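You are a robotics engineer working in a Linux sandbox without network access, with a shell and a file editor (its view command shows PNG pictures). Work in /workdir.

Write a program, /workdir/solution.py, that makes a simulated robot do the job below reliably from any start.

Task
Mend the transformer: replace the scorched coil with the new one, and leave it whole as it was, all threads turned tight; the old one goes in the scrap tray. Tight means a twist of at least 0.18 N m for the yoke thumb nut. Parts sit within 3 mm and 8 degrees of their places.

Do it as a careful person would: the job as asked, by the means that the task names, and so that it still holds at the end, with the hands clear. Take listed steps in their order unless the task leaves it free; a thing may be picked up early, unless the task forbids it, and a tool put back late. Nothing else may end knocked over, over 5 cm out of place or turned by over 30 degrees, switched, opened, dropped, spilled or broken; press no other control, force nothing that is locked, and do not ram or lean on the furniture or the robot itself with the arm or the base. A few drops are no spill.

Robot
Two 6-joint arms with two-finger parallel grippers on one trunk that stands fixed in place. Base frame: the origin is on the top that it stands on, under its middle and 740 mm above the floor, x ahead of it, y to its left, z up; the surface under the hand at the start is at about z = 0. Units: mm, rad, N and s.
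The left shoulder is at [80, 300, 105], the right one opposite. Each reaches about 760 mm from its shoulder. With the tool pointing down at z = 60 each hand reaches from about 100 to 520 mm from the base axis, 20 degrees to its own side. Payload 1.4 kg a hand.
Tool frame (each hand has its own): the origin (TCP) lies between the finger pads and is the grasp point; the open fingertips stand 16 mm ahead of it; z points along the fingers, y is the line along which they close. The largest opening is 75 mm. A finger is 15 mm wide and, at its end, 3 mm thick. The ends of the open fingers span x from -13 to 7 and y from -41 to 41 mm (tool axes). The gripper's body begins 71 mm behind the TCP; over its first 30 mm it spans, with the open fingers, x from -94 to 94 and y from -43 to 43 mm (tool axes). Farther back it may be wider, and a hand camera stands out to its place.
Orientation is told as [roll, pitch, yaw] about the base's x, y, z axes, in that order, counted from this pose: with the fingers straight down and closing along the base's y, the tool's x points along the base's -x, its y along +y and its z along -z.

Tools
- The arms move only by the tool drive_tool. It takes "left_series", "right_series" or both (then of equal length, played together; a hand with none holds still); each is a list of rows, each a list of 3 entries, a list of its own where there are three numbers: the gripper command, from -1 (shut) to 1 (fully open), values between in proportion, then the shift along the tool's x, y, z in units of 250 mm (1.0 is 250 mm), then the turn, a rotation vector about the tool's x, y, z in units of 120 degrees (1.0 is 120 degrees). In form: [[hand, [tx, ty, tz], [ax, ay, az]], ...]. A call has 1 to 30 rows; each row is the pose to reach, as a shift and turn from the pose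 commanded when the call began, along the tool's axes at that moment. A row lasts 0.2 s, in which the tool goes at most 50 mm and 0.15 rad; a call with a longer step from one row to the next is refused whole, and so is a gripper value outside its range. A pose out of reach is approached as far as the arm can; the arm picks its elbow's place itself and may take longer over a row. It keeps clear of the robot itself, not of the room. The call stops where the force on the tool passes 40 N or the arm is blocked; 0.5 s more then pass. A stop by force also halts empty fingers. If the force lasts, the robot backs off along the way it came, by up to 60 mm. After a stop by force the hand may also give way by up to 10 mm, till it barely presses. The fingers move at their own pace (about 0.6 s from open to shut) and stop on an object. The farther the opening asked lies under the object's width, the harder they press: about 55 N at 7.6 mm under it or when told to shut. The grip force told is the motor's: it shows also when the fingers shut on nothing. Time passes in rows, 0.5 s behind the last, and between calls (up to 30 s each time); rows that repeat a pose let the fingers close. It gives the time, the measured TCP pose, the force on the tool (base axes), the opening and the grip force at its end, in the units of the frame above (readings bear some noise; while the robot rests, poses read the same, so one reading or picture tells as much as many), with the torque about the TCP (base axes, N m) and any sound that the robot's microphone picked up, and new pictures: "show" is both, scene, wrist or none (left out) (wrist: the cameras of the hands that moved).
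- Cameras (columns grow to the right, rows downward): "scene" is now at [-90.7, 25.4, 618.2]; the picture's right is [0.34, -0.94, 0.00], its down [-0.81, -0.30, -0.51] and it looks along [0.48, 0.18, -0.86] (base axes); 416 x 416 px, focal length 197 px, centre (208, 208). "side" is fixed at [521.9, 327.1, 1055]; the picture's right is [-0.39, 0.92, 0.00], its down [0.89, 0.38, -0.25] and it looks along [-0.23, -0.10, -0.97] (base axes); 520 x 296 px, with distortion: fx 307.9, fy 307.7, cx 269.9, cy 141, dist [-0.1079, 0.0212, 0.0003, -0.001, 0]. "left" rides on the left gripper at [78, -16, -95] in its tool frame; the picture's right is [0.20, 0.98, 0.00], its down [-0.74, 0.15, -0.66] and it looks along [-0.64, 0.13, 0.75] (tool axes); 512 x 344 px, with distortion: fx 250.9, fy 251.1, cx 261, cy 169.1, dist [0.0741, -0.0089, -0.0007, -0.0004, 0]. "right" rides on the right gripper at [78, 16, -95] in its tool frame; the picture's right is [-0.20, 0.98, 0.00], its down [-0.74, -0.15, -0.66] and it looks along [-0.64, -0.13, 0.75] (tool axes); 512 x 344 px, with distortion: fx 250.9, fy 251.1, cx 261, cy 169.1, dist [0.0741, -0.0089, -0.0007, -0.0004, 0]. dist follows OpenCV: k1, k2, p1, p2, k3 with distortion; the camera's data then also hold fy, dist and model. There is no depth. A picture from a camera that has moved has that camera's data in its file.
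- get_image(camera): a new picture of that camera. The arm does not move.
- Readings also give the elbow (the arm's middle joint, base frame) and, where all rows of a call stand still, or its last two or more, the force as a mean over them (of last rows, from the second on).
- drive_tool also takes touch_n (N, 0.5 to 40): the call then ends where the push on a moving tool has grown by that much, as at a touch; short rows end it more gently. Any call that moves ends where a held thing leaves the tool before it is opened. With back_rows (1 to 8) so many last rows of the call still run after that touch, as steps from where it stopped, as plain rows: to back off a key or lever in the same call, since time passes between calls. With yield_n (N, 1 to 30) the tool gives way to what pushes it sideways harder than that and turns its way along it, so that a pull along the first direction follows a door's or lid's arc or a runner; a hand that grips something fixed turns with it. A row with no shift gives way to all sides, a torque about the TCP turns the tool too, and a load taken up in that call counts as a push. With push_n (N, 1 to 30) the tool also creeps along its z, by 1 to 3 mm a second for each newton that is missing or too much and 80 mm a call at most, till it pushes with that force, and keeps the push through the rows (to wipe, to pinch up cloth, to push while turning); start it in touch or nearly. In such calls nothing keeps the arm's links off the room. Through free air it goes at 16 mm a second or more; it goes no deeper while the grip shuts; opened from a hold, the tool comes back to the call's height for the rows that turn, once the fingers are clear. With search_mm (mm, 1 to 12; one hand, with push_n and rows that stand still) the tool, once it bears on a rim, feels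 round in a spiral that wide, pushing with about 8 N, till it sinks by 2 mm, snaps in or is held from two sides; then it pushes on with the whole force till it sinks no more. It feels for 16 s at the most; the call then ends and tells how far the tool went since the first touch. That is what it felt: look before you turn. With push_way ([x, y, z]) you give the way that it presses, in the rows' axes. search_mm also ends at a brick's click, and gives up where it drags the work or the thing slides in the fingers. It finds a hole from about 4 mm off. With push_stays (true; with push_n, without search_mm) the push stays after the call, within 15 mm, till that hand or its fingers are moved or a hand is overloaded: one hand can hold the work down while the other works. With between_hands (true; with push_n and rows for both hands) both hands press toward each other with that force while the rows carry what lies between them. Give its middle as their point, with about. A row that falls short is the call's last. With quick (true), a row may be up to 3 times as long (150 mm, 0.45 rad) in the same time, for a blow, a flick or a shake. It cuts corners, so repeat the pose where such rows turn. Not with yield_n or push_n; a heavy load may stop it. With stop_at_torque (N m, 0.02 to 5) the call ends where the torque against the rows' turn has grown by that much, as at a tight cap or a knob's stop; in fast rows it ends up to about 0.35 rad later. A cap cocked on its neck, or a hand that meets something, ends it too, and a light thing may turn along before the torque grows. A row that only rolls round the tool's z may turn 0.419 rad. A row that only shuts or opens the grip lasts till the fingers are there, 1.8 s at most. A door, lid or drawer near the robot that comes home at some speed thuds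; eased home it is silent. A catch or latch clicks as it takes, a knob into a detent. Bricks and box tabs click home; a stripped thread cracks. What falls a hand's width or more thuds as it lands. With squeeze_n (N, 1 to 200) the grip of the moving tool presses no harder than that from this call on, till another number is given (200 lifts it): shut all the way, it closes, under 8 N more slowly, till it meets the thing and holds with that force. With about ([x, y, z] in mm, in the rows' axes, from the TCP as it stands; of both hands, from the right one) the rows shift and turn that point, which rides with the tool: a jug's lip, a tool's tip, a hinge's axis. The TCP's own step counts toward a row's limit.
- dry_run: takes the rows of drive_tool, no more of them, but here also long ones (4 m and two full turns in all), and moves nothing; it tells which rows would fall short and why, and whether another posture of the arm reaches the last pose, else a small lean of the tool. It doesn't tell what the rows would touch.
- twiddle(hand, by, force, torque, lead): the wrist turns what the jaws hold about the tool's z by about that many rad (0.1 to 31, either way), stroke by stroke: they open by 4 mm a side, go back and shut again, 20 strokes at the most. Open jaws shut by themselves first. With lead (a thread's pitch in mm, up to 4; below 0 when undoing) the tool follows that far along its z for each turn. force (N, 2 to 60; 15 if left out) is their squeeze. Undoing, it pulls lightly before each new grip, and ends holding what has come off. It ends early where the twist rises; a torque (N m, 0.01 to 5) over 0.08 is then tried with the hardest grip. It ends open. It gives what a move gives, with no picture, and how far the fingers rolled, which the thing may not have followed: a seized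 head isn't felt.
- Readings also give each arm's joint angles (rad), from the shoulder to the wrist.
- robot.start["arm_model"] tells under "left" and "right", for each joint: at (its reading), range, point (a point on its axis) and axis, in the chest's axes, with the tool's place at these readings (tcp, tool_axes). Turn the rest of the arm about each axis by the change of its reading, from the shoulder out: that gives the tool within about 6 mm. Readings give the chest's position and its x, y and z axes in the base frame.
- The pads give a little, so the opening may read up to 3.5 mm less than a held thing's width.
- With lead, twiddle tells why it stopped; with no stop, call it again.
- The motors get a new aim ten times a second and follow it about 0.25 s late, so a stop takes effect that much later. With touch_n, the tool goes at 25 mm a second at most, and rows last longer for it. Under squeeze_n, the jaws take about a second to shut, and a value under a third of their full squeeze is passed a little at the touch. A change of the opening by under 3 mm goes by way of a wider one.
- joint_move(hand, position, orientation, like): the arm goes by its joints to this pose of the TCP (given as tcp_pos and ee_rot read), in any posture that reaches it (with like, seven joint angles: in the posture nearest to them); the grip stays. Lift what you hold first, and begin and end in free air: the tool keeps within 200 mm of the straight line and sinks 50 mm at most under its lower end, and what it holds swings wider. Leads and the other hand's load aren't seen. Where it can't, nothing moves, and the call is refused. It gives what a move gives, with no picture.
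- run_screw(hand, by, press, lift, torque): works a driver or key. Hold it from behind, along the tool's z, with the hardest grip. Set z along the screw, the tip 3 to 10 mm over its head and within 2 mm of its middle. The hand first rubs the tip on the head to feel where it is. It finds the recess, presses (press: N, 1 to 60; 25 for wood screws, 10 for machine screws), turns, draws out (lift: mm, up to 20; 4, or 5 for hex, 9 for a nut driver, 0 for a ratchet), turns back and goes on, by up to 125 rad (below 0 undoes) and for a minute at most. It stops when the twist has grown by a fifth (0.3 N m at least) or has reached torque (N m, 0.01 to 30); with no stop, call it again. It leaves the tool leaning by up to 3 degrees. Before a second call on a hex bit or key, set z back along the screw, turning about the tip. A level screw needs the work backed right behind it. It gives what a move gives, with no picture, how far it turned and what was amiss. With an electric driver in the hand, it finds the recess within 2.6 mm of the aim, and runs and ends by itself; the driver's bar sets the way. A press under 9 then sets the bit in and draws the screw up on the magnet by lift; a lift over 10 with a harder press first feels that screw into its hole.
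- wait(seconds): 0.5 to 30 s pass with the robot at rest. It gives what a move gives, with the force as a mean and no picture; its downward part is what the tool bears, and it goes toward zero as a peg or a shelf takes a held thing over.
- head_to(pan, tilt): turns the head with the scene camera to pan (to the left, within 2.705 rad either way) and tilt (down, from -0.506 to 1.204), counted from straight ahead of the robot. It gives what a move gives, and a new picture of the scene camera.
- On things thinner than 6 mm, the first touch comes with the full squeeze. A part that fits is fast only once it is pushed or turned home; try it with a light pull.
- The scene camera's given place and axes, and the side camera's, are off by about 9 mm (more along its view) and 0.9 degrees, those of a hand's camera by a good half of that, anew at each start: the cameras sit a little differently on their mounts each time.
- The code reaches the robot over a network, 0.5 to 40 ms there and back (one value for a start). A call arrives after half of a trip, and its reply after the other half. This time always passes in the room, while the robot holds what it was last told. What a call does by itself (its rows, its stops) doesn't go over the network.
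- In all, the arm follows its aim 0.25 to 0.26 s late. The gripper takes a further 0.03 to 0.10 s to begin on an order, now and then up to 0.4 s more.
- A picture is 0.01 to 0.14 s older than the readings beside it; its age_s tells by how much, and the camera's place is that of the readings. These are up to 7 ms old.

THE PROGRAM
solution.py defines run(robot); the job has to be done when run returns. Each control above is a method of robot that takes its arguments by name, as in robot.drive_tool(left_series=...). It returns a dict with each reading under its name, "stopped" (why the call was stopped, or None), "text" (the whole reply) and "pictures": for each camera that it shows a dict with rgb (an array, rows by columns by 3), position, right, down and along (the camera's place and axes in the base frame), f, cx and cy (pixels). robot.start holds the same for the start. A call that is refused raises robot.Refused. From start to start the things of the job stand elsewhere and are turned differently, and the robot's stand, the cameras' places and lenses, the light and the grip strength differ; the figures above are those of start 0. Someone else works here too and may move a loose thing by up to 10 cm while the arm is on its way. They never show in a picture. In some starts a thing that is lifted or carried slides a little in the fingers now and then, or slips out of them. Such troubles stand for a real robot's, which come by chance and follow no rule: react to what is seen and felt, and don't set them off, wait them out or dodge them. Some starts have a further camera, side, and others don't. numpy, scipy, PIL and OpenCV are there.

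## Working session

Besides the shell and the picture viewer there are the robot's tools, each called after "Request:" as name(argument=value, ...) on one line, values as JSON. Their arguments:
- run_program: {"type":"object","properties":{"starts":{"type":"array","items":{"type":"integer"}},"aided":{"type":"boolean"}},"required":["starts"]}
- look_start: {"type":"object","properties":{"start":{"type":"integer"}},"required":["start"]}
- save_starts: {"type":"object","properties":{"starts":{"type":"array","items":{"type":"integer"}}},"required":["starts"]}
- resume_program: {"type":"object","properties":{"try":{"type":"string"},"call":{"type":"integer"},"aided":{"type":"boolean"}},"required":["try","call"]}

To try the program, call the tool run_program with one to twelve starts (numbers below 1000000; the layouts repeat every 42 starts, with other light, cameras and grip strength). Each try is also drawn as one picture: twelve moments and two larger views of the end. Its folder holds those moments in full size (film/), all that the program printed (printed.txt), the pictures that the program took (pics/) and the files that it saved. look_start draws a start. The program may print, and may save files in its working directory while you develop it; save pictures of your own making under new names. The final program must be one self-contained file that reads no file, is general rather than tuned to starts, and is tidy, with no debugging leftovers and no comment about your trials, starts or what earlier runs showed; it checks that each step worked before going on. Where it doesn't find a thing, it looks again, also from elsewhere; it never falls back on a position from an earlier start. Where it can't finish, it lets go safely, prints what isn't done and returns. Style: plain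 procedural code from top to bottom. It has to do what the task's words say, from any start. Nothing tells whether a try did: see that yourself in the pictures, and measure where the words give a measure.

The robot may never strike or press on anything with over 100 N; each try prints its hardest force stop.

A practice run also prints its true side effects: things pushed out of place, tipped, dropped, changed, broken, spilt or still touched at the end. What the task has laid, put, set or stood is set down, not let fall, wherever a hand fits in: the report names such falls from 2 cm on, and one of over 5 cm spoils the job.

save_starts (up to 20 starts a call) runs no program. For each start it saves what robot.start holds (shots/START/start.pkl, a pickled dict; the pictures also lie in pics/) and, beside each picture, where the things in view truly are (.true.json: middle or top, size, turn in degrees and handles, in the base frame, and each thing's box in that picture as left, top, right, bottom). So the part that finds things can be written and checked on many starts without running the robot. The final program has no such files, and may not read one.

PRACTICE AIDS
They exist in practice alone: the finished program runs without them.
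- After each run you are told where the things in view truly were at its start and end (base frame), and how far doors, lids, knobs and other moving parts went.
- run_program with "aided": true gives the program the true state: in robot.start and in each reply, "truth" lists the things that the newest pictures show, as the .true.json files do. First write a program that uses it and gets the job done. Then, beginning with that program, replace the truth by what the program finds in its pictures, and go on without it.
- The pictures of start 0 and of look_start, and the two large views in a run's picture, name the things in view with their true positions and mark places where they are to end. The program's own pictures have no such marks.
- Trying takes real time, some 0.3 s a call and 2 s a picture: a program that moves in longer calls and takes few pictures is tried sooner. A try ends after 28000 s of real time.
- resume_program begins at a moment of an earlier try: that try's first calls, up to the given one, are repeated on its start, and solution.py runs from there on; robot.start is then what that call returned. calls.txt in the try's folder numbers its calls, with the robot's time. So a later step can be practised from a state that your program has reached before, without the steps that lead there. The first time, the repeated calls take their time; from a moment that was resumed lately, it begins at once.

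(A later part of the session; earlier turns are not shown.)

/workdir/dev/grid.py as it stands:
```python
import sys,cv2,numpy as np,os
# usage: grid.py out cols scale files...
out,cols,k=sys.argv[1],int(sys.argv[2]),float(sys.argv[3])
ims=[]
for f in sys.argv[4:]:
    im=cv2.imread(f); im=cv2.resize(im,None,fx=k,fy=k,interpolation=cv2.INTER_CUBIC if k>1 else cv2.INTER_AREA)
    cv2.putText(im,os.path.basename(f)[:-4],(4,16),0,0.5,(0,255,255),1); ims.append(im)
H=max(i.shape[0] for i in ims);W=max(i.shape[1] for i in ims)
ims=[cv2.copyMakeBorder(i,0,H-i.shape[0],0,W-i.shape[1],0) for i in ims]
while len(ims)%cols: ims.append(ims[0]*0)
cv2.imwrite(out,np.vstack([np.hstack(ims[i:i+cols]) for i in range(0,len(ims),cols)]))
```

View /workdir/dev/m.png

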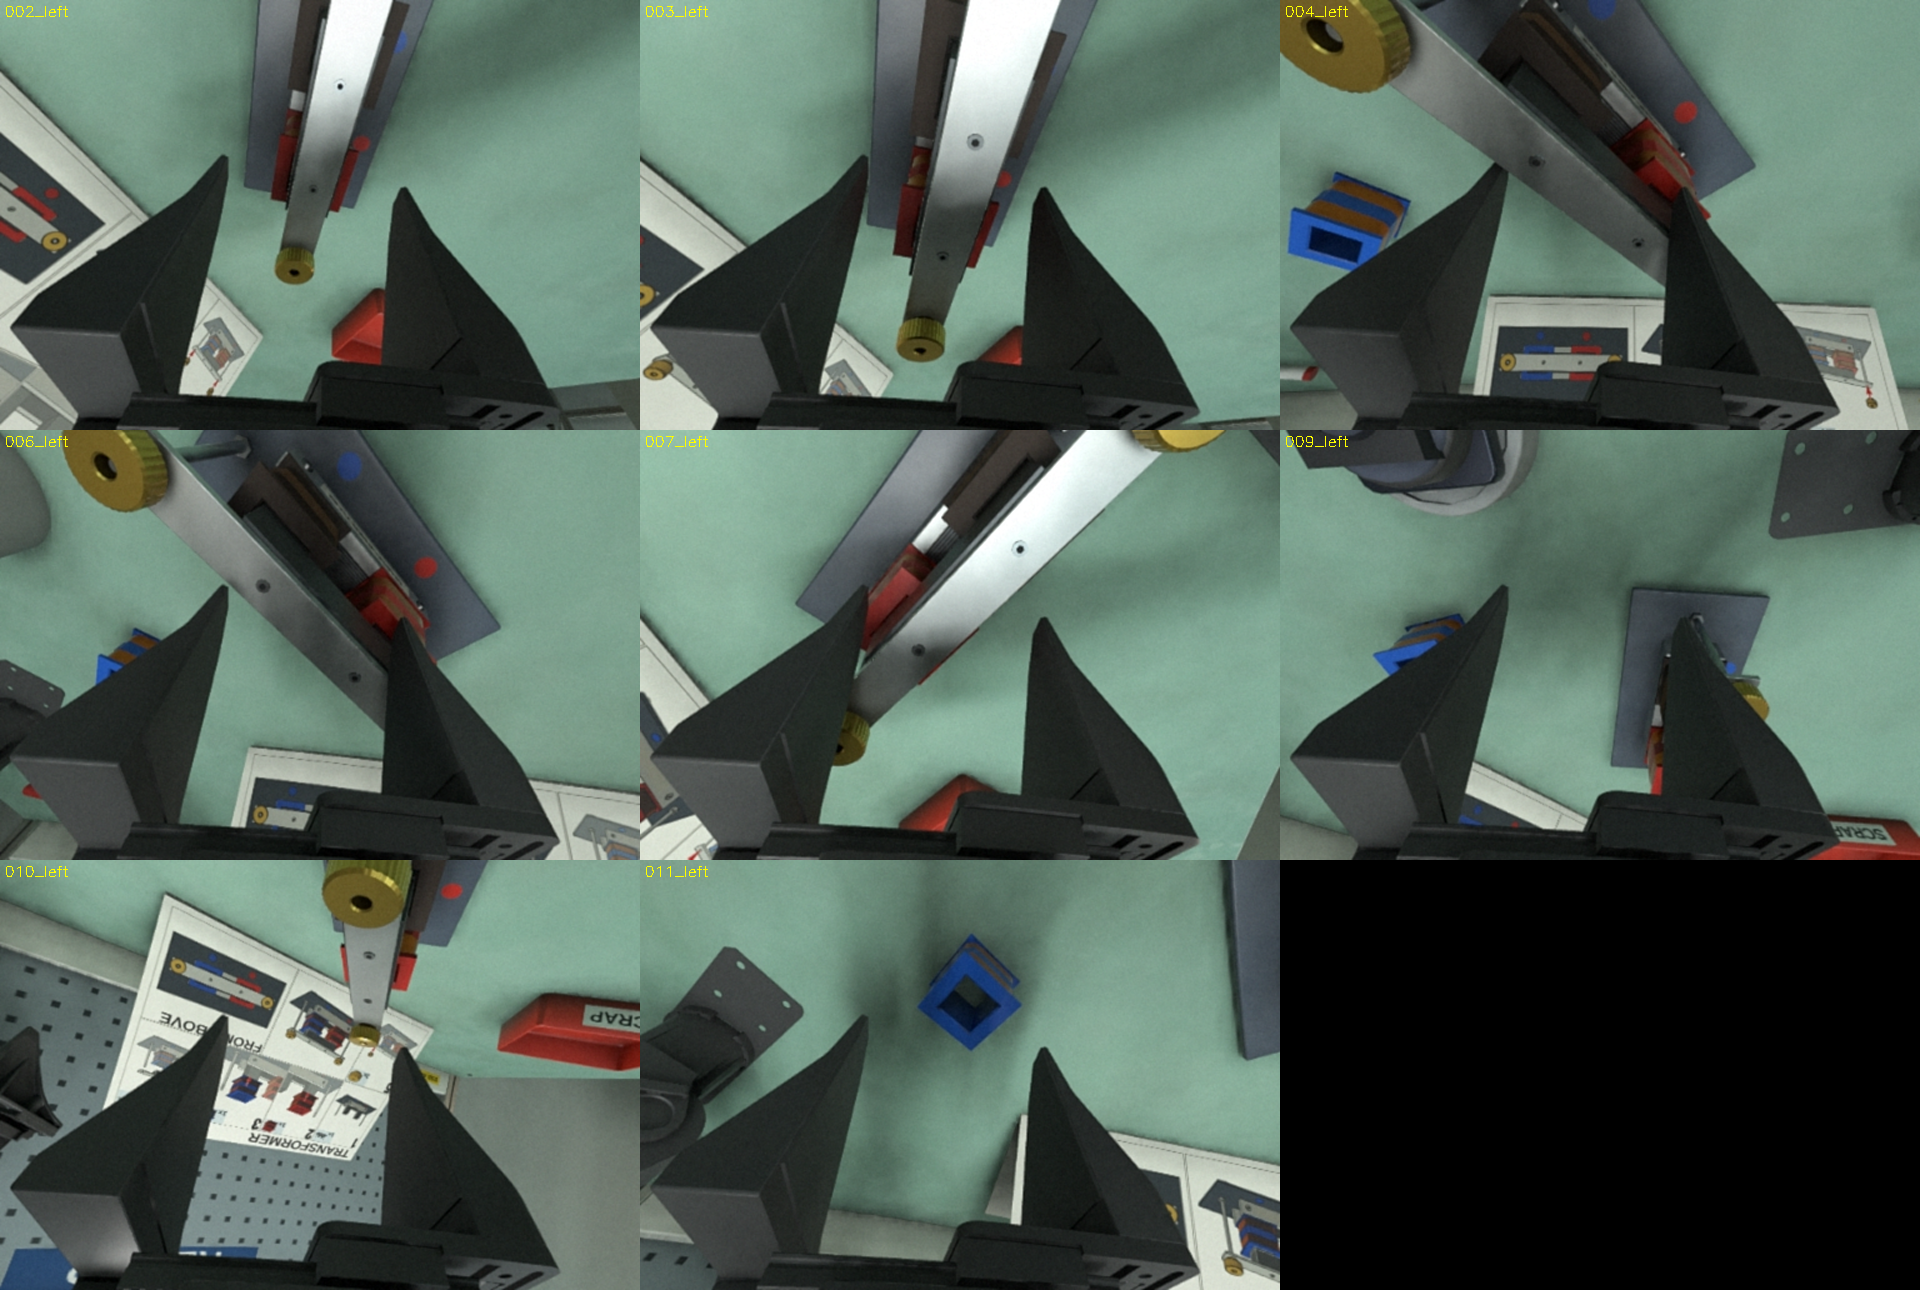

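```bash
cd /workdir && cat > dev/kin.py <<'E'
import numpy as np,pickle
from scipy.spatial.transform import Rotation as Rot
R0=np.diag([-1.,1,-1])
def rot_of(rpy): return Rot.from_euler('xyz',rpy).as_matrix()@R0
J=[0,1,3,4,5,6]
def rodr(a,t):
    K=np.array([[0,-a[2],a[1]],[a[2],0,-a[0]],[-a[1],a[0],0]])
    return np.eye(3)+np.sin(t)*K+(1-np.cos(t))*K@K
class Arm:
    def __init__(s,st,h):
        m=st['arm_model'][h]; c=np.array(st['chest position'])
        s.at=np.array(m['at'])[J]; s.rng=np.array(m['range'])[J]; s.pt=np.array(m['point'])[J]+c
        s.ax=np.array(m['axis'])[J]; s.ax/=np.linalg.norm(s.ax,axis=1)[:,None]
        s.tcp=np.array(m['tcp'])+c; s.R=Rot.from_matrix(np.array(m['tool_axes']).T).as_matrix()
    def fk(s,q,jac=False):
        R=np.eye(3);t=np.zeros(3);P=[];A=[]
        for i in range(6):
            p=R@s.pt[i]+t;a=R@s.ax[i];P.append(p);A.append(a)
            Q=rodr(a,q[i]-s.at[i]);R=Q@R;t=Q@(t-p)+p
        p=R@s.tcp+t
        if jac:
            P=np.array(P);A=np.array(A)
            return p,R@s.R,np.vstack([np.cross(A,p-P).T,A.T]),P
        return p,R@s.R
    def ik(s,p,R,q0):
        q=np.array(q0,float)
        for i in range(60):
            pp,RR,Jm,_=s.fk(q,True)
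            e=np.r_[p-pp,200*Rot.from_matrix(R@RR.T).as_rotvec()]
            if np.linalg.norm(e)<0.01:return q
            Jm[3:]*=200
            d=np.linalg.solve(Jm.T@Jm+np.eye(6)*10,Jm.T@e)
            q+=d*min(1,0.4/np.abs(d).max())
        return None
    def margin(s,q): return -9 if q is None else min((q-s.rng[:,0]).min(),(s.rng[:,1]-q).min())
E
cat > dev/t1.py <<'E'
from kin import *
np.set_printoptions(precision=3,suppress=True,linewidth=200)
st=pickle.load(open('shots/0/start.pkl','rb'))
A=Arm(st,'left')
for P,R,r in pickle.load(open('runs/005_start0/log.pkl','rb')):
    q=np.array(r['left_joint angles'])[J]
    p,Rr=A.fk(q); print(p-r['left_tcp_pos'],Rot.from_matrix(Rr@rot_of(r['left_ee_rot']).T).as_rotvec())
print([k for k in r])
for tilt in (0,0.05,0.1,0.2,0.3,0.5):
  o=[]
  for rad in range(120,620,30):
    q=A.at.copy();zm=None
    for z in range(10,400,4):
        qq=A.ik(np.array([60+rad,300,z]),rot_of([0,-tilt,0]),q)
        if qq is not None:
            q=qq
            if A.margin(q)>0.0: zm=z
    o.append((rad,zm))
  print(tilt,o)
E
PYTHONPATH=dev python3 dev/t1.py
```

```text
[0.1   0.033 0.162] [ 0. -0. -0.]
[ 0.341 -0.395 -0.025] [-0.001 -0.002 -0.   ]
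[-0.173  0.284 -0.035] [0. 0. 0.]
[-0.04   0.263  0.002] [0.    0.002 0.002]
[-0.009 -0.262 -0.231] [-0.001 -0.    -0.001]
[-0.437 -0.165 -0.584] [ 0.002  0.    -0.   ]
[ 0.181  0.229 -0.182] [-0.001 -0.001 -0.   ]
[ 0.201  0.047 -0.141] [ 0.001 -0.001  0.001]
[ 0.047 -0.075 -0.439] [-0.001 -0.     0.002]
['stopped', 'text', 'clock', 'left_tcp_pos', 'left_ee_rot', 'left_contact_force', 'left_torque', 'left_finger_gap', 'left_grasp_force', 'left_joint angles', 'left_elbow', 'left hand out of reach, approached as far as the arm can', 'right_tcp_pos', 'right_ee_rot', 'right_contact_force', 'right_torque', 'right_finger_gap', 'right_grasp_force', 'right_joint angles', 'right_elbow', "left joints allow a turn about the tool's z of", 'chest position', 'chest axes', 'head pan, tilt', 'stops so far', 'truth', 'pictures']
0 [(120, 158), (150, 166), (180, 174), (210, 178), (240, 178), (270, 174), (300, 166), (330, 154), (360, 138), (390, 118), (420, 90), (450, 50), (480, None), (510, None), (540, None), (570, None), (600, None)]
0.05 [(120, 162), (150, 174), (180, 182), (210, 186), (240, 190), (270, 186), (300, 178), (330, 170), (360, 154), (390, 134), (420, 110), (450, 74), (480, 14), (510, None), (540, None), (570, None), (600, None)]
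0.1 [(120, 170), (150, 182), (180, 194), (210, 198), (240, 198), (270, 198), (300, 194), (330, 182), (360, 170), (390, 154), (420, 130), (450, 98), (480, 46), (510, None), (540, None), (570, None), (600, None)]
0.2 [(120, 186), (150, 198), (180, 210), (210, 218), (240, 222), (270, 222), (300, 218), (330, 210), (360, 202), (390, 186), (420, 166), (450, 138), (480, 98), (510, 34), (540, None), (570, None), (600, None)]
0.3 [(120, 198), (150, 218), (180, 230), (210, 238), (240, 246), (270, 246), (300, 246), (330, 238), (360, 230), (390, 218), (420, 198), (450, 174), (480, 142), (510, 94), (540, 18), (570, None), (600, None)]
0.5 [(120, 238), (150, 258), (180, 274), (210, 286), (240, 294), (270, 298), (300, 298), (330, 294), (360, 290), (390, 278), (420, 262), (450, 242), (480, 218), (510, 182), (540, 134), (570, 78), (600, None)]
```

```bash
cd /workdir && cat > dev/lay.py <<'E'
import json,glob,pickle,numpy as np
def truth(s):
    th={}
    for f in glob.glob(f'/workdir/shots/{s}/pics/*.true.json'):
        for t in json.load(open(f))['things']:
            if 'centre' in t: th[(t['name'],tuple(t['centre']))]=t
    o={}
    for (n,c),t in sorted(th.items()): o.setdefault(n,[]).append(t)
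    return o
ST=[s for s in range(42) if s!=23]
if __name__=='__main__':
  for s in ST:
    t=truth(s); o='%2d '%s
    for h,b in(('L',np.array([60,300])),('R',np.array([60,-300]))):
        r=lambda x:int(np.linalg.norm(np.array(x['centre'][:2])-b))
        o+=h+' nuts %3d %3d yoke %3d old %3d new %3d tray %3d | '%(*[r(x) for x in t['yoke thumb nut']],r(t['core yoke'][0]),r(t['scorched coil'][0]),r(t['new coil'][0]),r(t['scrap tray'][0]))
    c=t['transformer core'][0]
    d=np.array(c['centre'][:2])-[60,300]
    print(o, 'yaw-rel L %d'%((c['yaw']-np.degrees(np.arctan2(d[1],d[0]))+180)%360-180))
E
python3 dev/lay.py
```

```text
 0 L nuts 202 306 yoke 244 old 222 new 381 tray 453 | R nuts 424 509 yoke 460 old 442 new 252 tray 782 |  yaw-rel L -128
 1 L nuts 232 218 yoke 207 old 214 new 365 tray 542 | R nuts 449 625 yoke 537 old 498 new 564 tray 827 |  yaw-rel L -84
 2 L nuts 157 289 yoke 216 old 187 new 431 tray 421 | R nuts 460 498 yoke 471 old 464 new 532 tray 818 |  yaw-rel L -140
 3 L nuts 266 234 yoke 234 old 244 new 387 tray 406 | R nuts 379 550 yoke 464 old 427 new 281 tray 650 |  yaw-rel L -79
 4 L nuts 415 272 yoke 340 old 373 new 338 tray 385 | R nuts 266 427 yoke 344 old 309 new 573 tray 792 |  yaw-rel L -34
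 5 L nuts 155 327 yoke 241 old 279 new 586 tray 163 | R nuts 491 361 yoke 422 old 393 new 280 tray 690 |  yaw-rel L -11
 6 L nuts 185 359 yoke 272 old 233 new 517 tray 411 | R nuts 572 562 yoke 560 old 564 new 231 tray 742 |  yaw-rel L 171
 7 L nuts 265 374 yoke 311 old 288 new 527 tray 482 | R nuts 407 519 yoke 458 old 434 new 294 tray 805 |  yaw-rel L -129
 8 L nuts 191 309 yoke 241 old 270 new 376 tray 434 | R nuts 709 658 yoke 678 old 668 new 487 tray 945 |  yaw-rel L -45
 9 L nuts 287 369 yoke 319 old 302 new 356 tray 372 | R nuts 394 532 yoke 460 old 430 new 261 tray 691 |  yaw-rel L -118
10 L nuts 229 377 yoke 299 old 266 new 293 tray 436 | R nuts 521 638 yoke 576 old 551 new 335 tray 806 |  yaw-rel L -148
11 L nuts 539 687 yoke 611 old 644 new 892 tray 362 | R nuts 275 410 yoke 338 old 369 new 532 tray 295 |  yaw-rel L 32
12 L nuts 219 287 yoke 239 old 226 new 335 tray 181 | R nuts 385 459 yoke 415 old 400 new 536 tray 714 |  yaw-rel L -114
13 L nuts 176 348 yoke 261 old 223 new 259 tray 462 | R nuts 533 567 yoke 543 old 537 new 390 tray 797 |  yaw-rel L -169
14 L nuts 390 448 yoke 411 old 399 new 440 tray 230 | R nuts 472 647 yoke 560 old 520 new 287 tray 524 |  yaw-rel L -110
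15 L nuts 399 320 yoke 351 old 370 new 251 tray 363 | R nuts 459 604 yoke 529 old 497 new 443 tray 767 |  yaw-rel L -63
16 L nuts 256 284 yoke 256 old 253 new 404 tray 485 | R nuts 368 505 yoke 433 old 403 new 201 tray 824 |  yaw-rel L -99
17 L nuts 636 478 yoke 555 old 591 new 768 tray 220 | R nuts 179 256 yoke 203 old 187 new 226 tray 474 |  yaw-rel L -25
18 L nuts 163 250 yoke 191 old 174 new 281 tray 432 | R nuts 566 741 yoke 653 old 615 new 482 tray 938 |  yaw-rel L -121
19 L nuts 232 408 yoke 321 old 359 new 579 tray 209 | R nuts 501 491 yoke 488 old 488 new 209 tray 670 |  yaw-rel L 0
20 L nuts 398 366 yoke 372 old 381 new 225 tray 394 | R nuts 326 502 yoke 414 old 376 new 386 tray 655 |  yaw-rel L -79
21 L nuts 304 210 yoke 246 old 270 new 415 tray 321 | R nuts 423 584 yoke 502 old 467 new 191 tray 724 |  yaw-rel L -56
22 L nuts 190 242 yoke 199 old 215 new 292 tray 314 | R nuts 685 534 yoke 608 old 575 new 443 tray 893 |  yaw-rel L -70
24 L nuts 242 383 yoke 307 old 277 new 280 tray 410 | R nuts 493 612 yoke 548 old 523 new 340 tray 788 |  yaw-rel L -144
25 L nuts 218 324 yoke 262 old 239 new 430 tray 393 | R nuts 405 478 yoke 434 old 419 new 190 tray 740 |  yaw-rel L -128
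26 L nuts 233 330 yoke 272 old 252 new 377 tray 497 | R nuts 465 608 yoke 534 old 502 new 299 tray 738 |  yaw-rel L -124
27 L nuts 257 232 yoke 229 old 238 new 365 tray 397 | R nuts 419 594 yoke 506 old 467 new 247 tray 776 |  yaw-rel L -81
28 L nuts 199 350 yoke 270 old 237 new 255 tray 501 | R nuts 513 613 yoke 558 old 537 new 372 tray 818 |  yaw-rel L -150
29 L nuts 166 339 yoke 251 old 290 new 544 tray 301 | R nuts 538 479 yoke 503 old 491 new 303 tray 808 |  yaw-rel L -9
30 L nuts 240 279 yoke 246 old 239 new 400 tray 397 | R nuts 395 538 yoke 464 old 432 new 288 tray 706 |  yaw-rel L -103
31 L nuts 263 357 yoke 301 old 324 new 298 tray 536 | R nuts 630 500 yoke 562 old 535 new 413 tray 746 |  yaw-rel L -56
32 L nuts 339 310 yoke 313 old 323 new 413 tray 392 | R nuts 346 521 yoke 434 old 395 new 225 tray 685 |  yaw-rel L -80
33 L nuts 239 228 yoke 217 old 223 new 358 tray 398 | R nuts 385 543 yoke 462 old 427 new 356 tray 752 |  yaw-rel L -86
34 L nuts 245 243 yoke 228 old 231 new 382 tray 389 | R nuts 361 492 yoke 423 old 394 new 304 tray 779 |  yaw-rel L -89
35 L nuts 273 246 yoke 245 old 254 new 402 tray 523 | R nuts 441 616 yoke 529 old 490 new 335 tray 792 |  yaw-rel L -80
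36 L nuts 252 300 yoke 264 old 255 new 506 tray 431 | R nuts 426 586 yoke 504 old 469 new 285 tray 795 |  yaw-rel L -106
37 L nuts 247 224 yoke 219 old 227 new 365 tray 476 | R nuts 498 668 yoke 582 old 545 new 509 tray 819 |  yaw-rel L -81
38 L nuts 262 361 yoke 303 old 282 new 477 tray 483 | R nuts 472 625 yoke 547 old 514 new 221 tray 826 |  yaw-rel L -125
39 L nuts 198 326 yoke 255 old 227 new 409 tray 409 | R nuts 496 619 yoke 554 old 527 new 503 tray 776 |  yaw-rel L -138
40 L nuts 300 288 yoke 280 old 286 new 292 tray 361 | R nuts 517 685 yoke 600 old 563 new 407 tray 845 |  yaw-rel L -85
41 L nuts 198 155 yoke 155 old 170 new 272 tray 424 | R nuts 406 563 yoke 483 old 449 new 438 tray 756 |  yaw-rel L -73
```

```bash
cd /workdir && cat > dev/plan_view.py <<'E'
from lay import *
import cv2
ims=[]
for s in ST:
    t=truth(s); im=np.full((300,300,3),255,np.uint8); k=0.22
    f=lambda p:(int(150-p[1]*k),int(230-p[0]*k))
    for n,L in t.items():
        for x in L:
            a=np.radians(x['yaw']);u=np.array([np.cos(a),np.sin(a)]);v=np.array([-u[1],u[0]]);c=np.array(x['centre'][:2]);w,h=x['size'][:2]
            col={'new coil':(255,0,0),'scrap tray':(0,0,255),'red transformer coil':(0,0,255),'leaflet':(0,160,0),'yoke thumb nut':(0,200,255)}.get(n,(0,0,0))
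            cv2.polylines(im,[np.array([f(c+u*w/2*i+v*h/2*j) for i,j in((1,1),(1,-1),(-1,-1),(-1,1))])],True,col,1)
    for b in((60,300),(60,-300)):
        cv2.circle(im,f(b),10,(90,90,90),-1);cv2.circle(im,f(b),int(370*k),(200,200,200),1)
    cv2.circle(im,f((0,0)),8,(90,90,90),-1)
    cv2.putText(im,str(s),(5,20),0,0.6,(0,0,0),2);cv2.rectangle(im,(0,0),(299,299),(0,0,0))
    ims.append(im[40:270])
while len(ims)%6: ims.append(ims[0]*0)
cv2.imwrite('dev/m.png',np.vstack([np.hstack(ims[i:i+6]) for i in range(0,len(ims),6)]))
E
PYTHONPATH=dev python3 dev/plan_view.py
```

```text
Traceback (most recent call last):
  File "/workdir/dev/plan_view.py", line 2, in <module>
    import cv2
ModuleNotFoundError: No module named 'cv2'
```

View /workdir/dev/m.png

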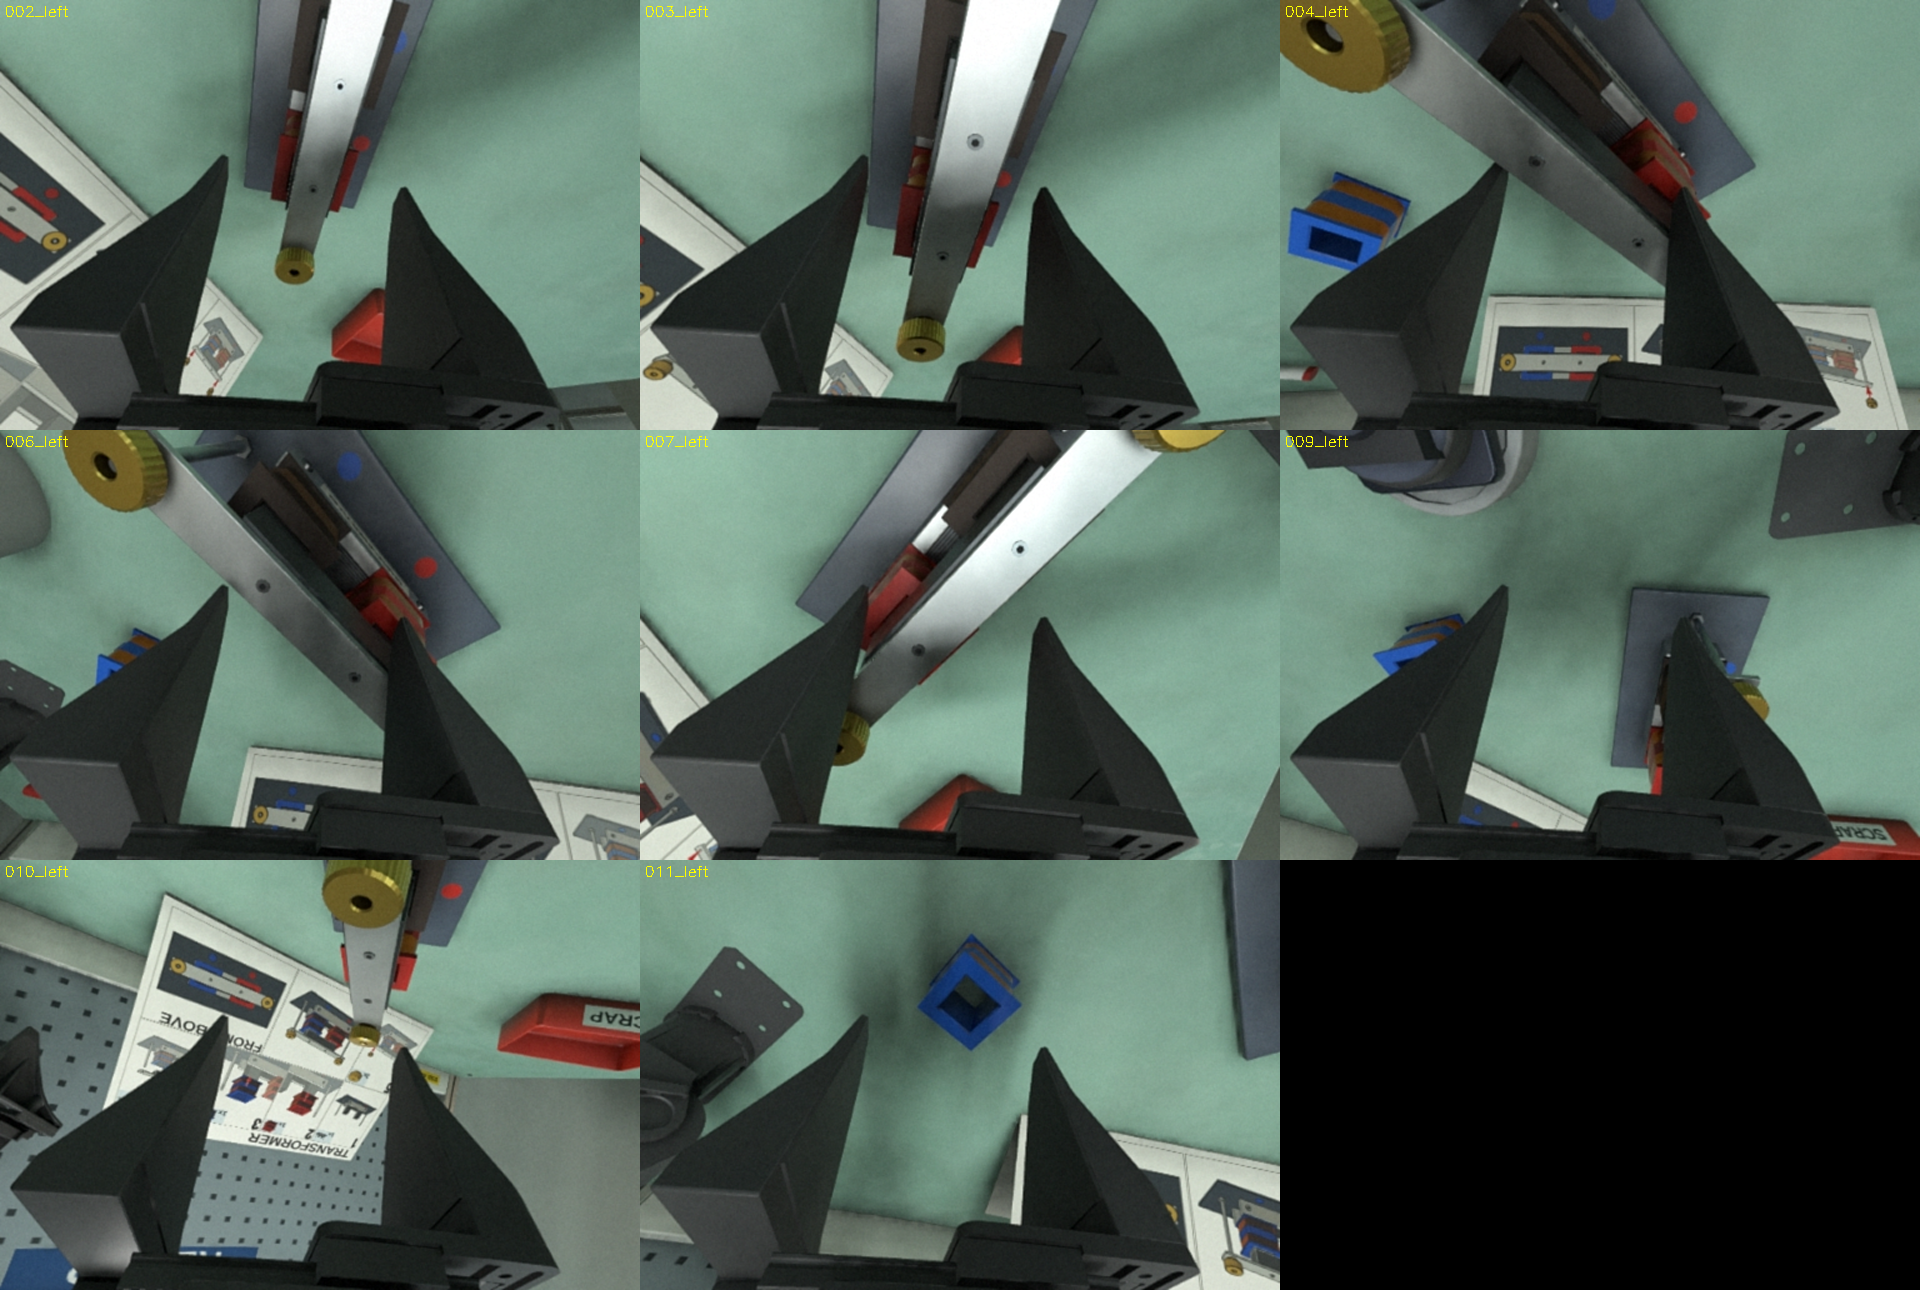

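View /workdir/dev/m.png

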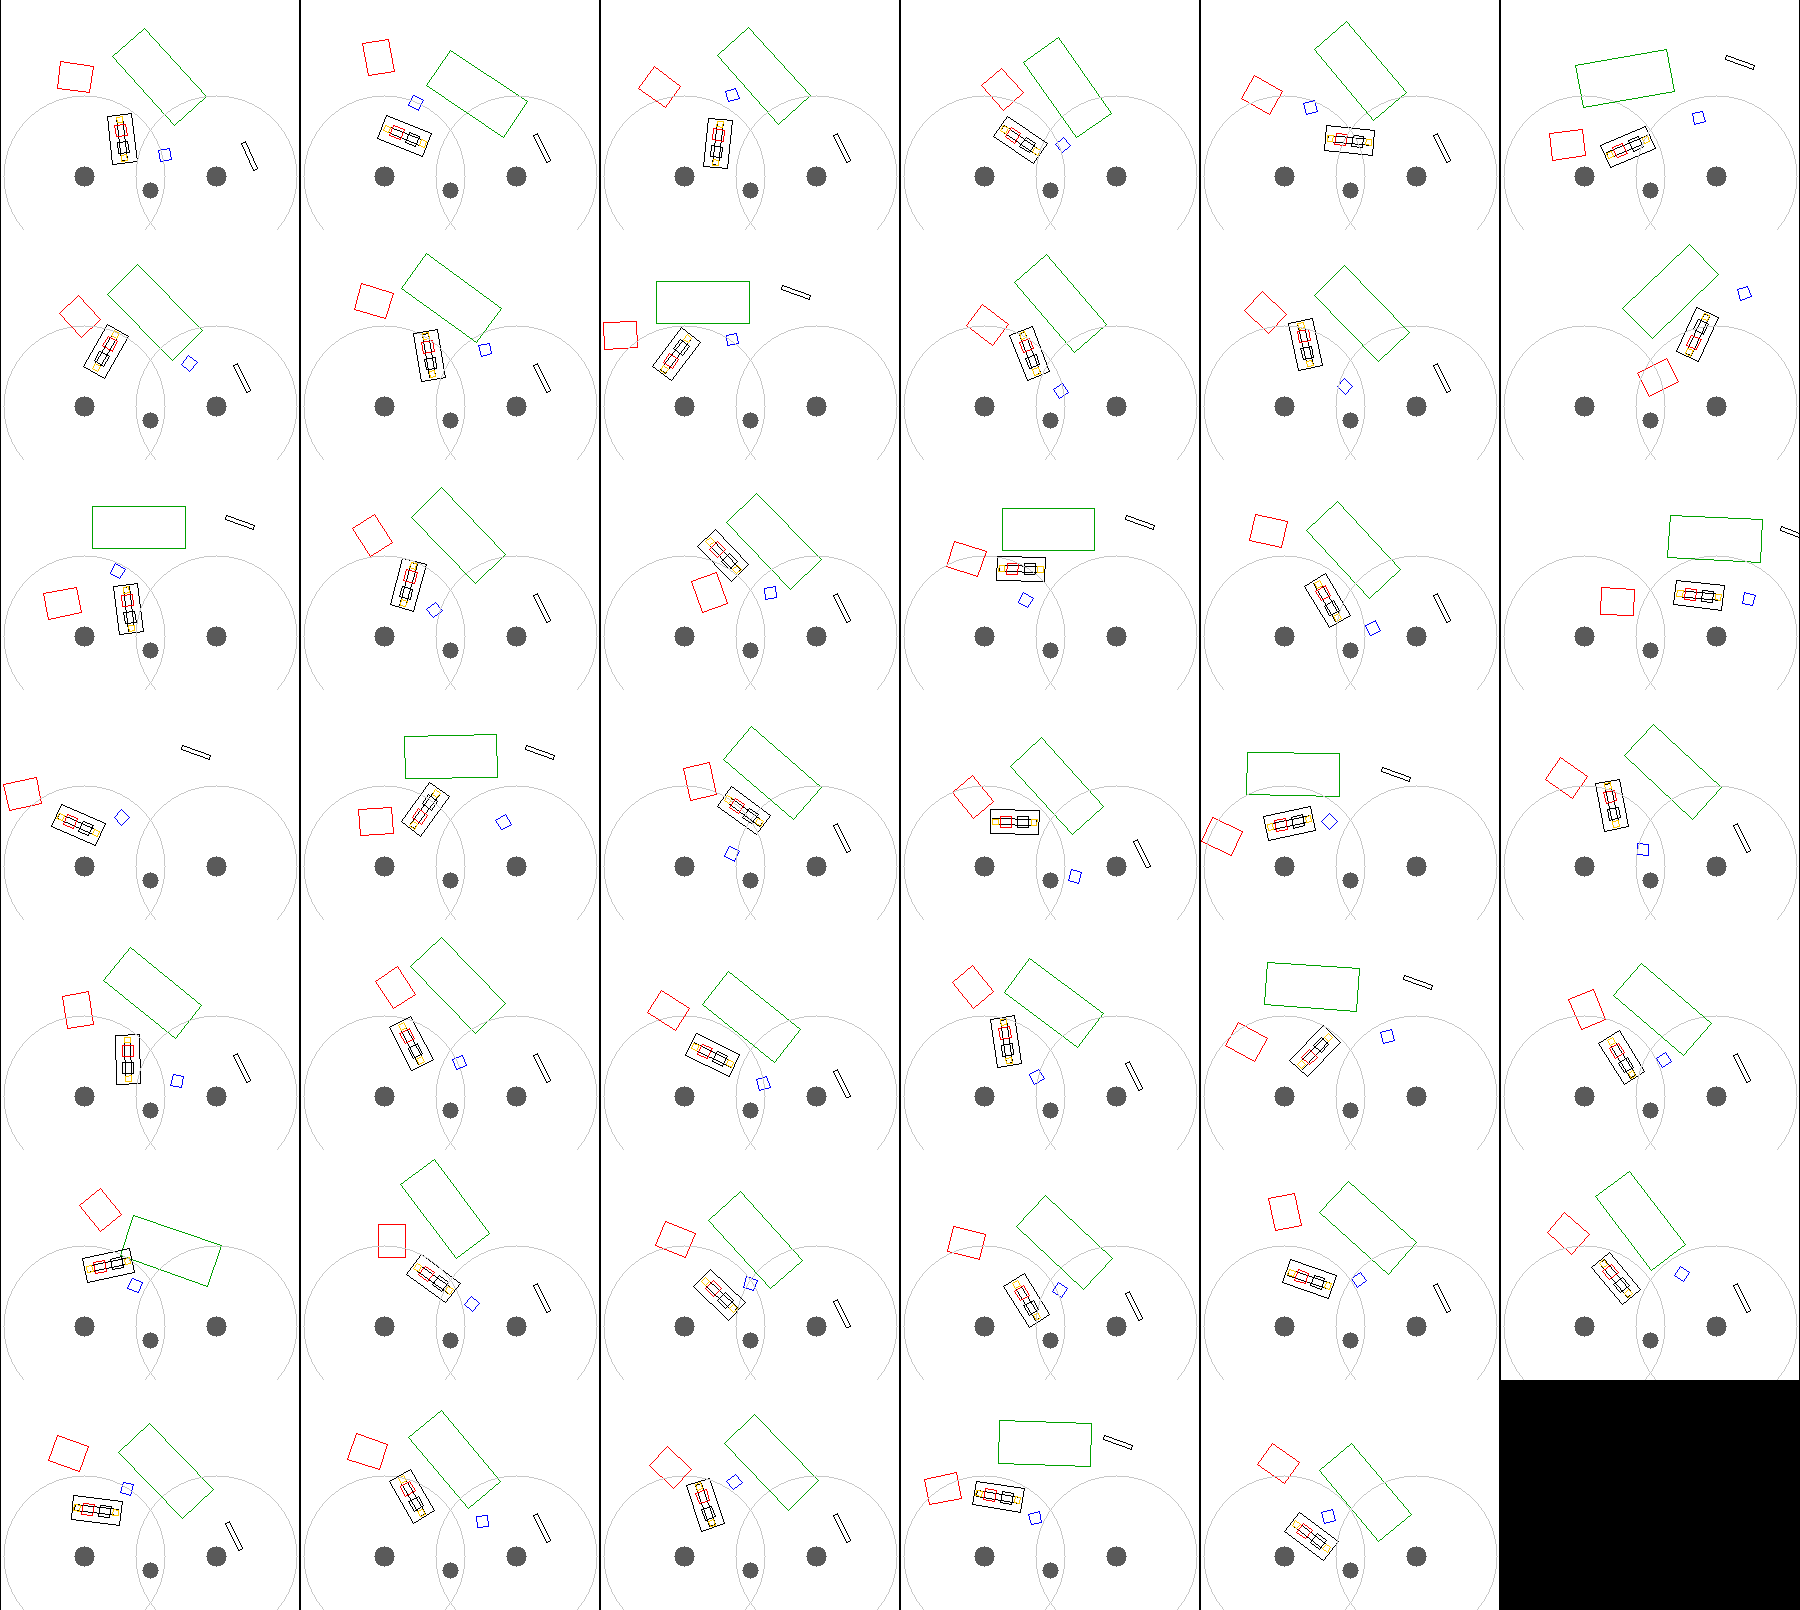

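```bash
cd /workdir
cat > dev/xlib.py <<'E'
import numpy as np,pickle
from scipy.spatial.transform import Rotation as Rot
np.set_printoptions(precision=3,suppress=True,linewidth=200)
R0=np.diag([-1.,1,-1])
def rot_of(rpy): return Rot.from_euler('xyz',rpy).as_matrix()@R0
J=[0,1,3,4,5,6]
def rodr(a,t):
    K=np.array([[0,-a[2],a[1]],[a[2],0,-a[0]],[-a[1],a[0],0]])
    return np.eye(3)+np.sin(t)*K+(1-np.cos(t))*K@K
LOG=[]
class X:
    def __init__(s,robot,h):
        st=robot.start; s.robot=robot; s.h=h
        m=st['arm_model'][h]; c=np.array(st['chest position'])
        s.at=np.array(m['at'])[J]; s.rng=np.array(m['range'])[J]; s.pt=np.array(m['point'])[J]+c
        s.ax=np.array(m['axis'])[J]; s.ax/=np.linalg.norm(s.ax,axis=1)[:,None]
        s.tcp=np.array(m['tcp'])+c; s.R0=Rot.from_matrix(np.array(m['tool_axes']).T).as_matrix()
        s.read(st); s.P,s.R=s.p.copy(),s.Rm.copy(); s.g=s.gap/37.5-1 if s.r[h+'_grasp_force']<2 else -1
        s.g=min(s.g,1)
    def read(s,r):
        h=s.h; s.r=r; s.p=np.array(r[h+'_tcp_pos']); s.Rm=rot_of(r[h+'_ee_rot']); s.q=np.array(r[h+'_joint angles'])[J]; s.gap=r[h+'_finger_gap']
    def fk(s,q,jac=False):
        R=np.eye(3);t=np.zeros(3);P=[];A=[]
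        for i in range(6):
            p=R@s.pt[i]+t;a=R@s.ax[i];P.append(p);A.append(a)
            Q=rodr(a,q[i]-s.at[i]);R=Q@R;t=Q@(t-p)+p
        p=R@s.tcp+t
        if jac:
            P=np.array(P);A=np.array(A)
            return p,R@s.R0,np.vstack([np.cross(A,p-P).T,A.T]),P
        return p,R@s.R0
    def ik(s,p,R,q0):
        q=np.array(q0,float)
        for i in range(60):
            pp,RR,Jm,_=s.fk(q,True)
            e=np.r_[p-pp,200*Rot.from_matrix(R@RR.T).as_rotvec()]
            if np.linalg.norm(e)<0.01:return q
            Jm[3:]*=200
            d=np.linalg.solve(Jm.T@Jm+np.eye(6)*10,Jm.T@e)
            q+=d*min(1,0.4/np.abs(d).max())
        return None
    def margin(s,q): return -9 if q is None else min((q-s.rng[:,0]).min(),(s.rng[:,1]-q).min())
    def note(s,r,tag):
        s.read(r); h=s.h
        extra=[l for l in r['text'].split('\n') if not l.startswith(('left_','right_','chest','head','clock','left joints','right joints','stops so'))]
        if 'commanded pose is now' in r['text']: s.P,s.R=s.p.copy(),s.Rm.copy()
        qc=s.ik(s.P,s.R,s.q)
        print(len(LOG)+1,tag,'t',r['clock'],'p',s.p,'rot',r[h+'_ee_rot'],'dp',(s.p-s.P).round(1),'dq(mrad)',None if qc is None else ((s.q-qc)*1000).round(0),'F',r[h+'_contact_force'],'T',r[h+'_torque'],'gap',s.gap,r[h+'_grasp_force'],extra)
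        LOG.append(dict(tag=tag,P=s.P.copy(),R=s.R.copy(),r=r,h=h))
    def go(s,p=None,Rn=None,g=None,show='none',v=30,w=0.12,hold=1,tag='go',**kw):
        p=s.P if p is None else np.array(p,float); Rn=s.R if Rn is None else Rn; s.g=s.g if g is None else g
        d=s.R.T@(p-s.P); rv=Rot.from_matrix(s.R.T@Rn).as_rotvec()
        n=min(int(max(np.ceil(np.linalg.norm(d)/v),np.ceil(np.linalg.norm(rv)/w),1)),30-hold)
        q=s.q
        for k in range(1,n+1):
            q=s.ik(s.P+s.R@d*k/n,s.R@Rot.from_rotvec(rv*k/n).as_matrix(),q)
            if s.margin(q)<0.005: print('UNREACHABLE',tag,p,k,n,q); return None
        rows=[[s.g,list(d*k/n/250),list(rv*k/n/(2*np.pi/3))] for k in list(range(1,n+1))+[n]*hold]
        r=s.robot.drive_tool(**{s.h+'_series':rows},show=show,**kw)
        s.P=p;s.R=Rn; s.note(r,tag)
        return r
    def pose(s,p,yaw,tilt=0):
        b=s.pt[0][:2]; a=np.arctan2(p[1]-b[1],p[0]-b[0])
        return rodr([-np.sin(a),np.cos(a),0],-tilt)@rot_of([0,0,yaw])
    def az(s,p):
        b=s.pt[0][:2]; return np.arctan2(p[1]-b[1],p[0]-b[0])
def save(): pickle.dump(LOG,open('log.pkl','wb'))
def thing(st,name): return [t for t in st['truth'] if t['name']==name and 'centre' in t]
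E
cat > dev/e2.py <<'E'
def run(robot):
    a=X(robot,'left'); st=robot.start
    c=np.array(thing(st,'transformer core')[0]['centre'])
    a.go([340,296,200],a.pose([340,296],0,0.25))
    for g in (1,0.3,-0.3,-1): a.go(g=g,hold=5,show='wrist',tag='fing')
    a.go(g=1)
    az=a.az(c)
    rad=np.array([np.cos(az),np.sin(az),0]);tan=np.array([-rad[1],rad[0],0])
    for dr,dt,z,yaw,tilt in [(0,0,215,0,0.25),(-50,0,215,0,0.3),(-80,0,170,0,0.3),(-90,0,160,0,0.5),(-40,-60,200,0.6,0.25),(-30,-60,170,0.8,0.1),(0,-80,170,1.3,0.1),(60,-40,170,1.9,0.1),(30,0,170,0.8,0.1),(40,40,170,0,0.1),(20,60,170,-0.9,0.1),(40,40,170,-1.6,0.1),(-30,60,190,-0.6,0.2),(0,0,215,0,0.25),(-50,0,215,0,0.3),(0,0,215,0,0.25)]:
        p=c+rad*dr+tan*dt;p[2]=z
        a.go(p,a.pose(p,az+yaw,tilt),show='wrist',hold=2,tag='view')
    # small steps
    P=a.P.copy()
    for d in (rad,tan,np.array([0,0,-1.])):
        for k in (1,2,3,4,6,8,7,6,5,4,2,0,-2,-4,0): a.go(P+d*k,tag='step%d'%k)
    save()
E
cat dev/xlib.py dev/e2.py > solution.py
```

```text
(no output)
```

Request:
run_program(starts=[0], aided=true)

```text
start 0: the program ran to its end; ended at 83 s after 67 calls; force stops 0; side effects: none; picture: runs/006_start0/film.png
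truly, at the start (base frame, mm): transformer core middle [233.0, 127.0, 57.0], turned -173.0 degrees; red transformer coil middle [271.0, 132.0, 55.0], turned -173.0 degrees; new coil middle [160.0, -68.0, 22.0], turned 10.0 degrees; core yoke middle [233.0, 127.0, 91.0], turned -173.0 degrees; yoke thumb nut middle [320.0, 138.0, 111.0], turned -173.0 degrees; yoke thumb nut middle [145.0, 116.0, 111.0], turned -173.0 degrees; scorched coil middle [194.0, 122.0, 55.0], turned -173.0 degrees; scrap tray top [512.0, 339.0, 4.0], turned -98.0 degrees; scrap tray middle [512.0, 339.0, 20.0], turned -98.0 degrees; marker pen middle [156.0, -453.0, 9.0], turned -155.0 degrees; leaflet middle [515.0, -43.0, 133.0], turned -138.0 degrees
truly, at the end (base frame, mm): transformer core middle [233.0, 127.0, 57.0], turned -173.0 degrees; red transformer coil middle [271.0, 132.0, 55.0], turned -173.0 degrees; new coil middle [160.0, -68.0, 22.0], turned 10.0 degrees; core yoke middle [233.0, 127.0, 91.0], turned -173.0 degrees; yoke thumb nut middle [320.0, 138.0, 111.0], turned -173.0 degrees; yoke thumb nut middle [145.0, 116.0, 111.0], turned -173.0 degrees; scorched coil middle [194.0, 122.0, 55.0], turned -173.0 degrees; scrap tray top [512.0, 339.0, 4.0], turned -98.0 degrees; marker pen middle [156.0, -453.0, 9.0], turned -155.0 degrees; leaflet middle [515.0, -43.0, 133.0], turned -138.0 degrees; scrap tray middle [512.0, 339.0, 20.0], turned -98.0 degrees
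9] rot [-0.002, -0.25, -0.785] dp [-1.1 -0.8  1.9] dq(mrad) [ 4.  1. -9.  7. -2.  3.] F [-0.4, -0.3, 1.2] T [0.03, 0.04, 0.02] gap 74.9 0.1 []
55 step3 t 72.2 p [232.  126.1 214.2] rot [-0.002, -0.251, -0.785] dp [-1.  -0.9  2.2] dq(mrad) [  4.   3. -11.   8.  -2.   3.] F [1.1, -0.3, 1.6] T [0.03, 0.04, -0.01] gap 74.9 0.2 []
56 step4 t 73.2 p [231.9 126.4 211.5] rot [-0.002, -0.244, -0.784] dp [-1.1 -0.6  0.5] dq(mrad) [ 4.  4. -6.  7. -2.  3.] F [0.3, -3.0, 1.7] T [-0.04, 0.02, 0.01] gap 74.9 0.0 []
57 step6 t 74.1 p [232.6 126.1 208.8] rot [-0.002, -0.242, -0.784] dp [-0.4 -0.9 -0.2] dq(mrad) [ 2.  7. -4.  5. -2.  3.] F [1.1, -1.6, 2.2] T [0.0, 0.01, 0.05] gap 74.9 0.1 []
58 step8 t 75.0 p [233.2 125.4 207.7] rot [-0.002, -0.244, -0.784] dp [ 0.2 -1.6  0.7] dq(mrad) [  2.   9. -10.   6.  -2.   3.] F [1.4, -1.9, 1.0] T [-0.05, 0.01, -0.01] gap 74.9 0.0 []
59 step7 t 75.9 p [233.4 126.1 207.8] rot [-0.002, -0.246, -0.784] dp [ 0.4 -0.9 -0.2] dq(mrad) [-0.  7. -4.  2. -2.  2.] F [1.0, -1.9, 0.9] T [-0.01, 0.0, 0.05] gap 74.9 0.1 []
60 step6 t 76.8 p [233.1 125.8 207.8] rot [-0.002, -0.246, -0.785] dp [ 0.1 -1.2 -1.2] dq(mrad) [ 2.  6.  1. -2. -2.  2.] F [0.4, -0.8, 1.0] T [-0.03, 0.01, 0.02] gap 74.9 0.1 []
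61 step5 t 77.7 p [232.9 125.9 207.8] rot [-0.002, -0.244, -0.785] dp [-0.1 -1.1 -2.2] dq(mrad) [ 2.  4.  7. -5. -2.  2.] F [-0.1, -0.3, -0.2] T [-0.03, 0.02, 0.01] gap 74.9 0.1 []
62 step4 t 78.7 p [231.5 126.7 208.6] rot [-0.002, -0.241, -0.787] dp [-1.5 -0.3 -2.4] dq(mrad) [ 4.  3.  8. -2. -2.  3.] F [0.3, 0.4, -1.7] T [-0.04, 0.05, 0.0] gap 74.9 0.1 []
63 step2 t 79.6 p [232.5 126.6 211.3] rot [-0.002, -0.246, -0.785] dp [-0.5 -0.4 -1.7] dq(mrad) [ 2.  0.  7. -3. -2.  2.] F [-0.5, 0.1, -1.7] T [-0.02, 0.01, -0.02] gap 74.9 0.0 []
64 step0 t 80.5 p [232.1 126.5 213.3] rot [-0.002, -0.248, -0.785] dp [-0.9 -0.5 -1.7] dq(mrad) [ 4. -2. 11. -6. -2.  2.] F [-0.4, 1.7, -2.6] T [-0.01, -0.01, 0.03] gap 74.9 0.0 []
65 step-2 t 81.4 p [231.9 127.  215.4] rot [-0.002, -0.249, -0.785] dp [-1.1  0.  -1.6] dq(mrad) [ 2. -5. 13. -7. -2.  2.] F [-1.2, 1.4, -1.5] T [-0.01, -0.01, -0.02] gap 74.9 0.0 []
66 step-4 t 82.3 p [231.9 126.6 219. ] rot [-0.002, -0.253, -0.787] dp [-1.1 -0.4  0. ] dq(mrad) [ 4. -5.  7. -4. -2.  2.] F [-0.7, 1.1, -2.5] T [-0.03, -0.01, -0.04] gap 74.9 0.1 []
67 step0 t 83.2 p [232.3 126.7 217.6] rot [-0.002, -0.253, -0.785] dp [-0.7 -0.3  2.6] dq(mrad) [  2.  -1. -10.   8.  -2.   2.] F [0.6, -1.0, 2.3] T [-0.01, 0.05, -0.05] gap 74.9 0.1 []
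```

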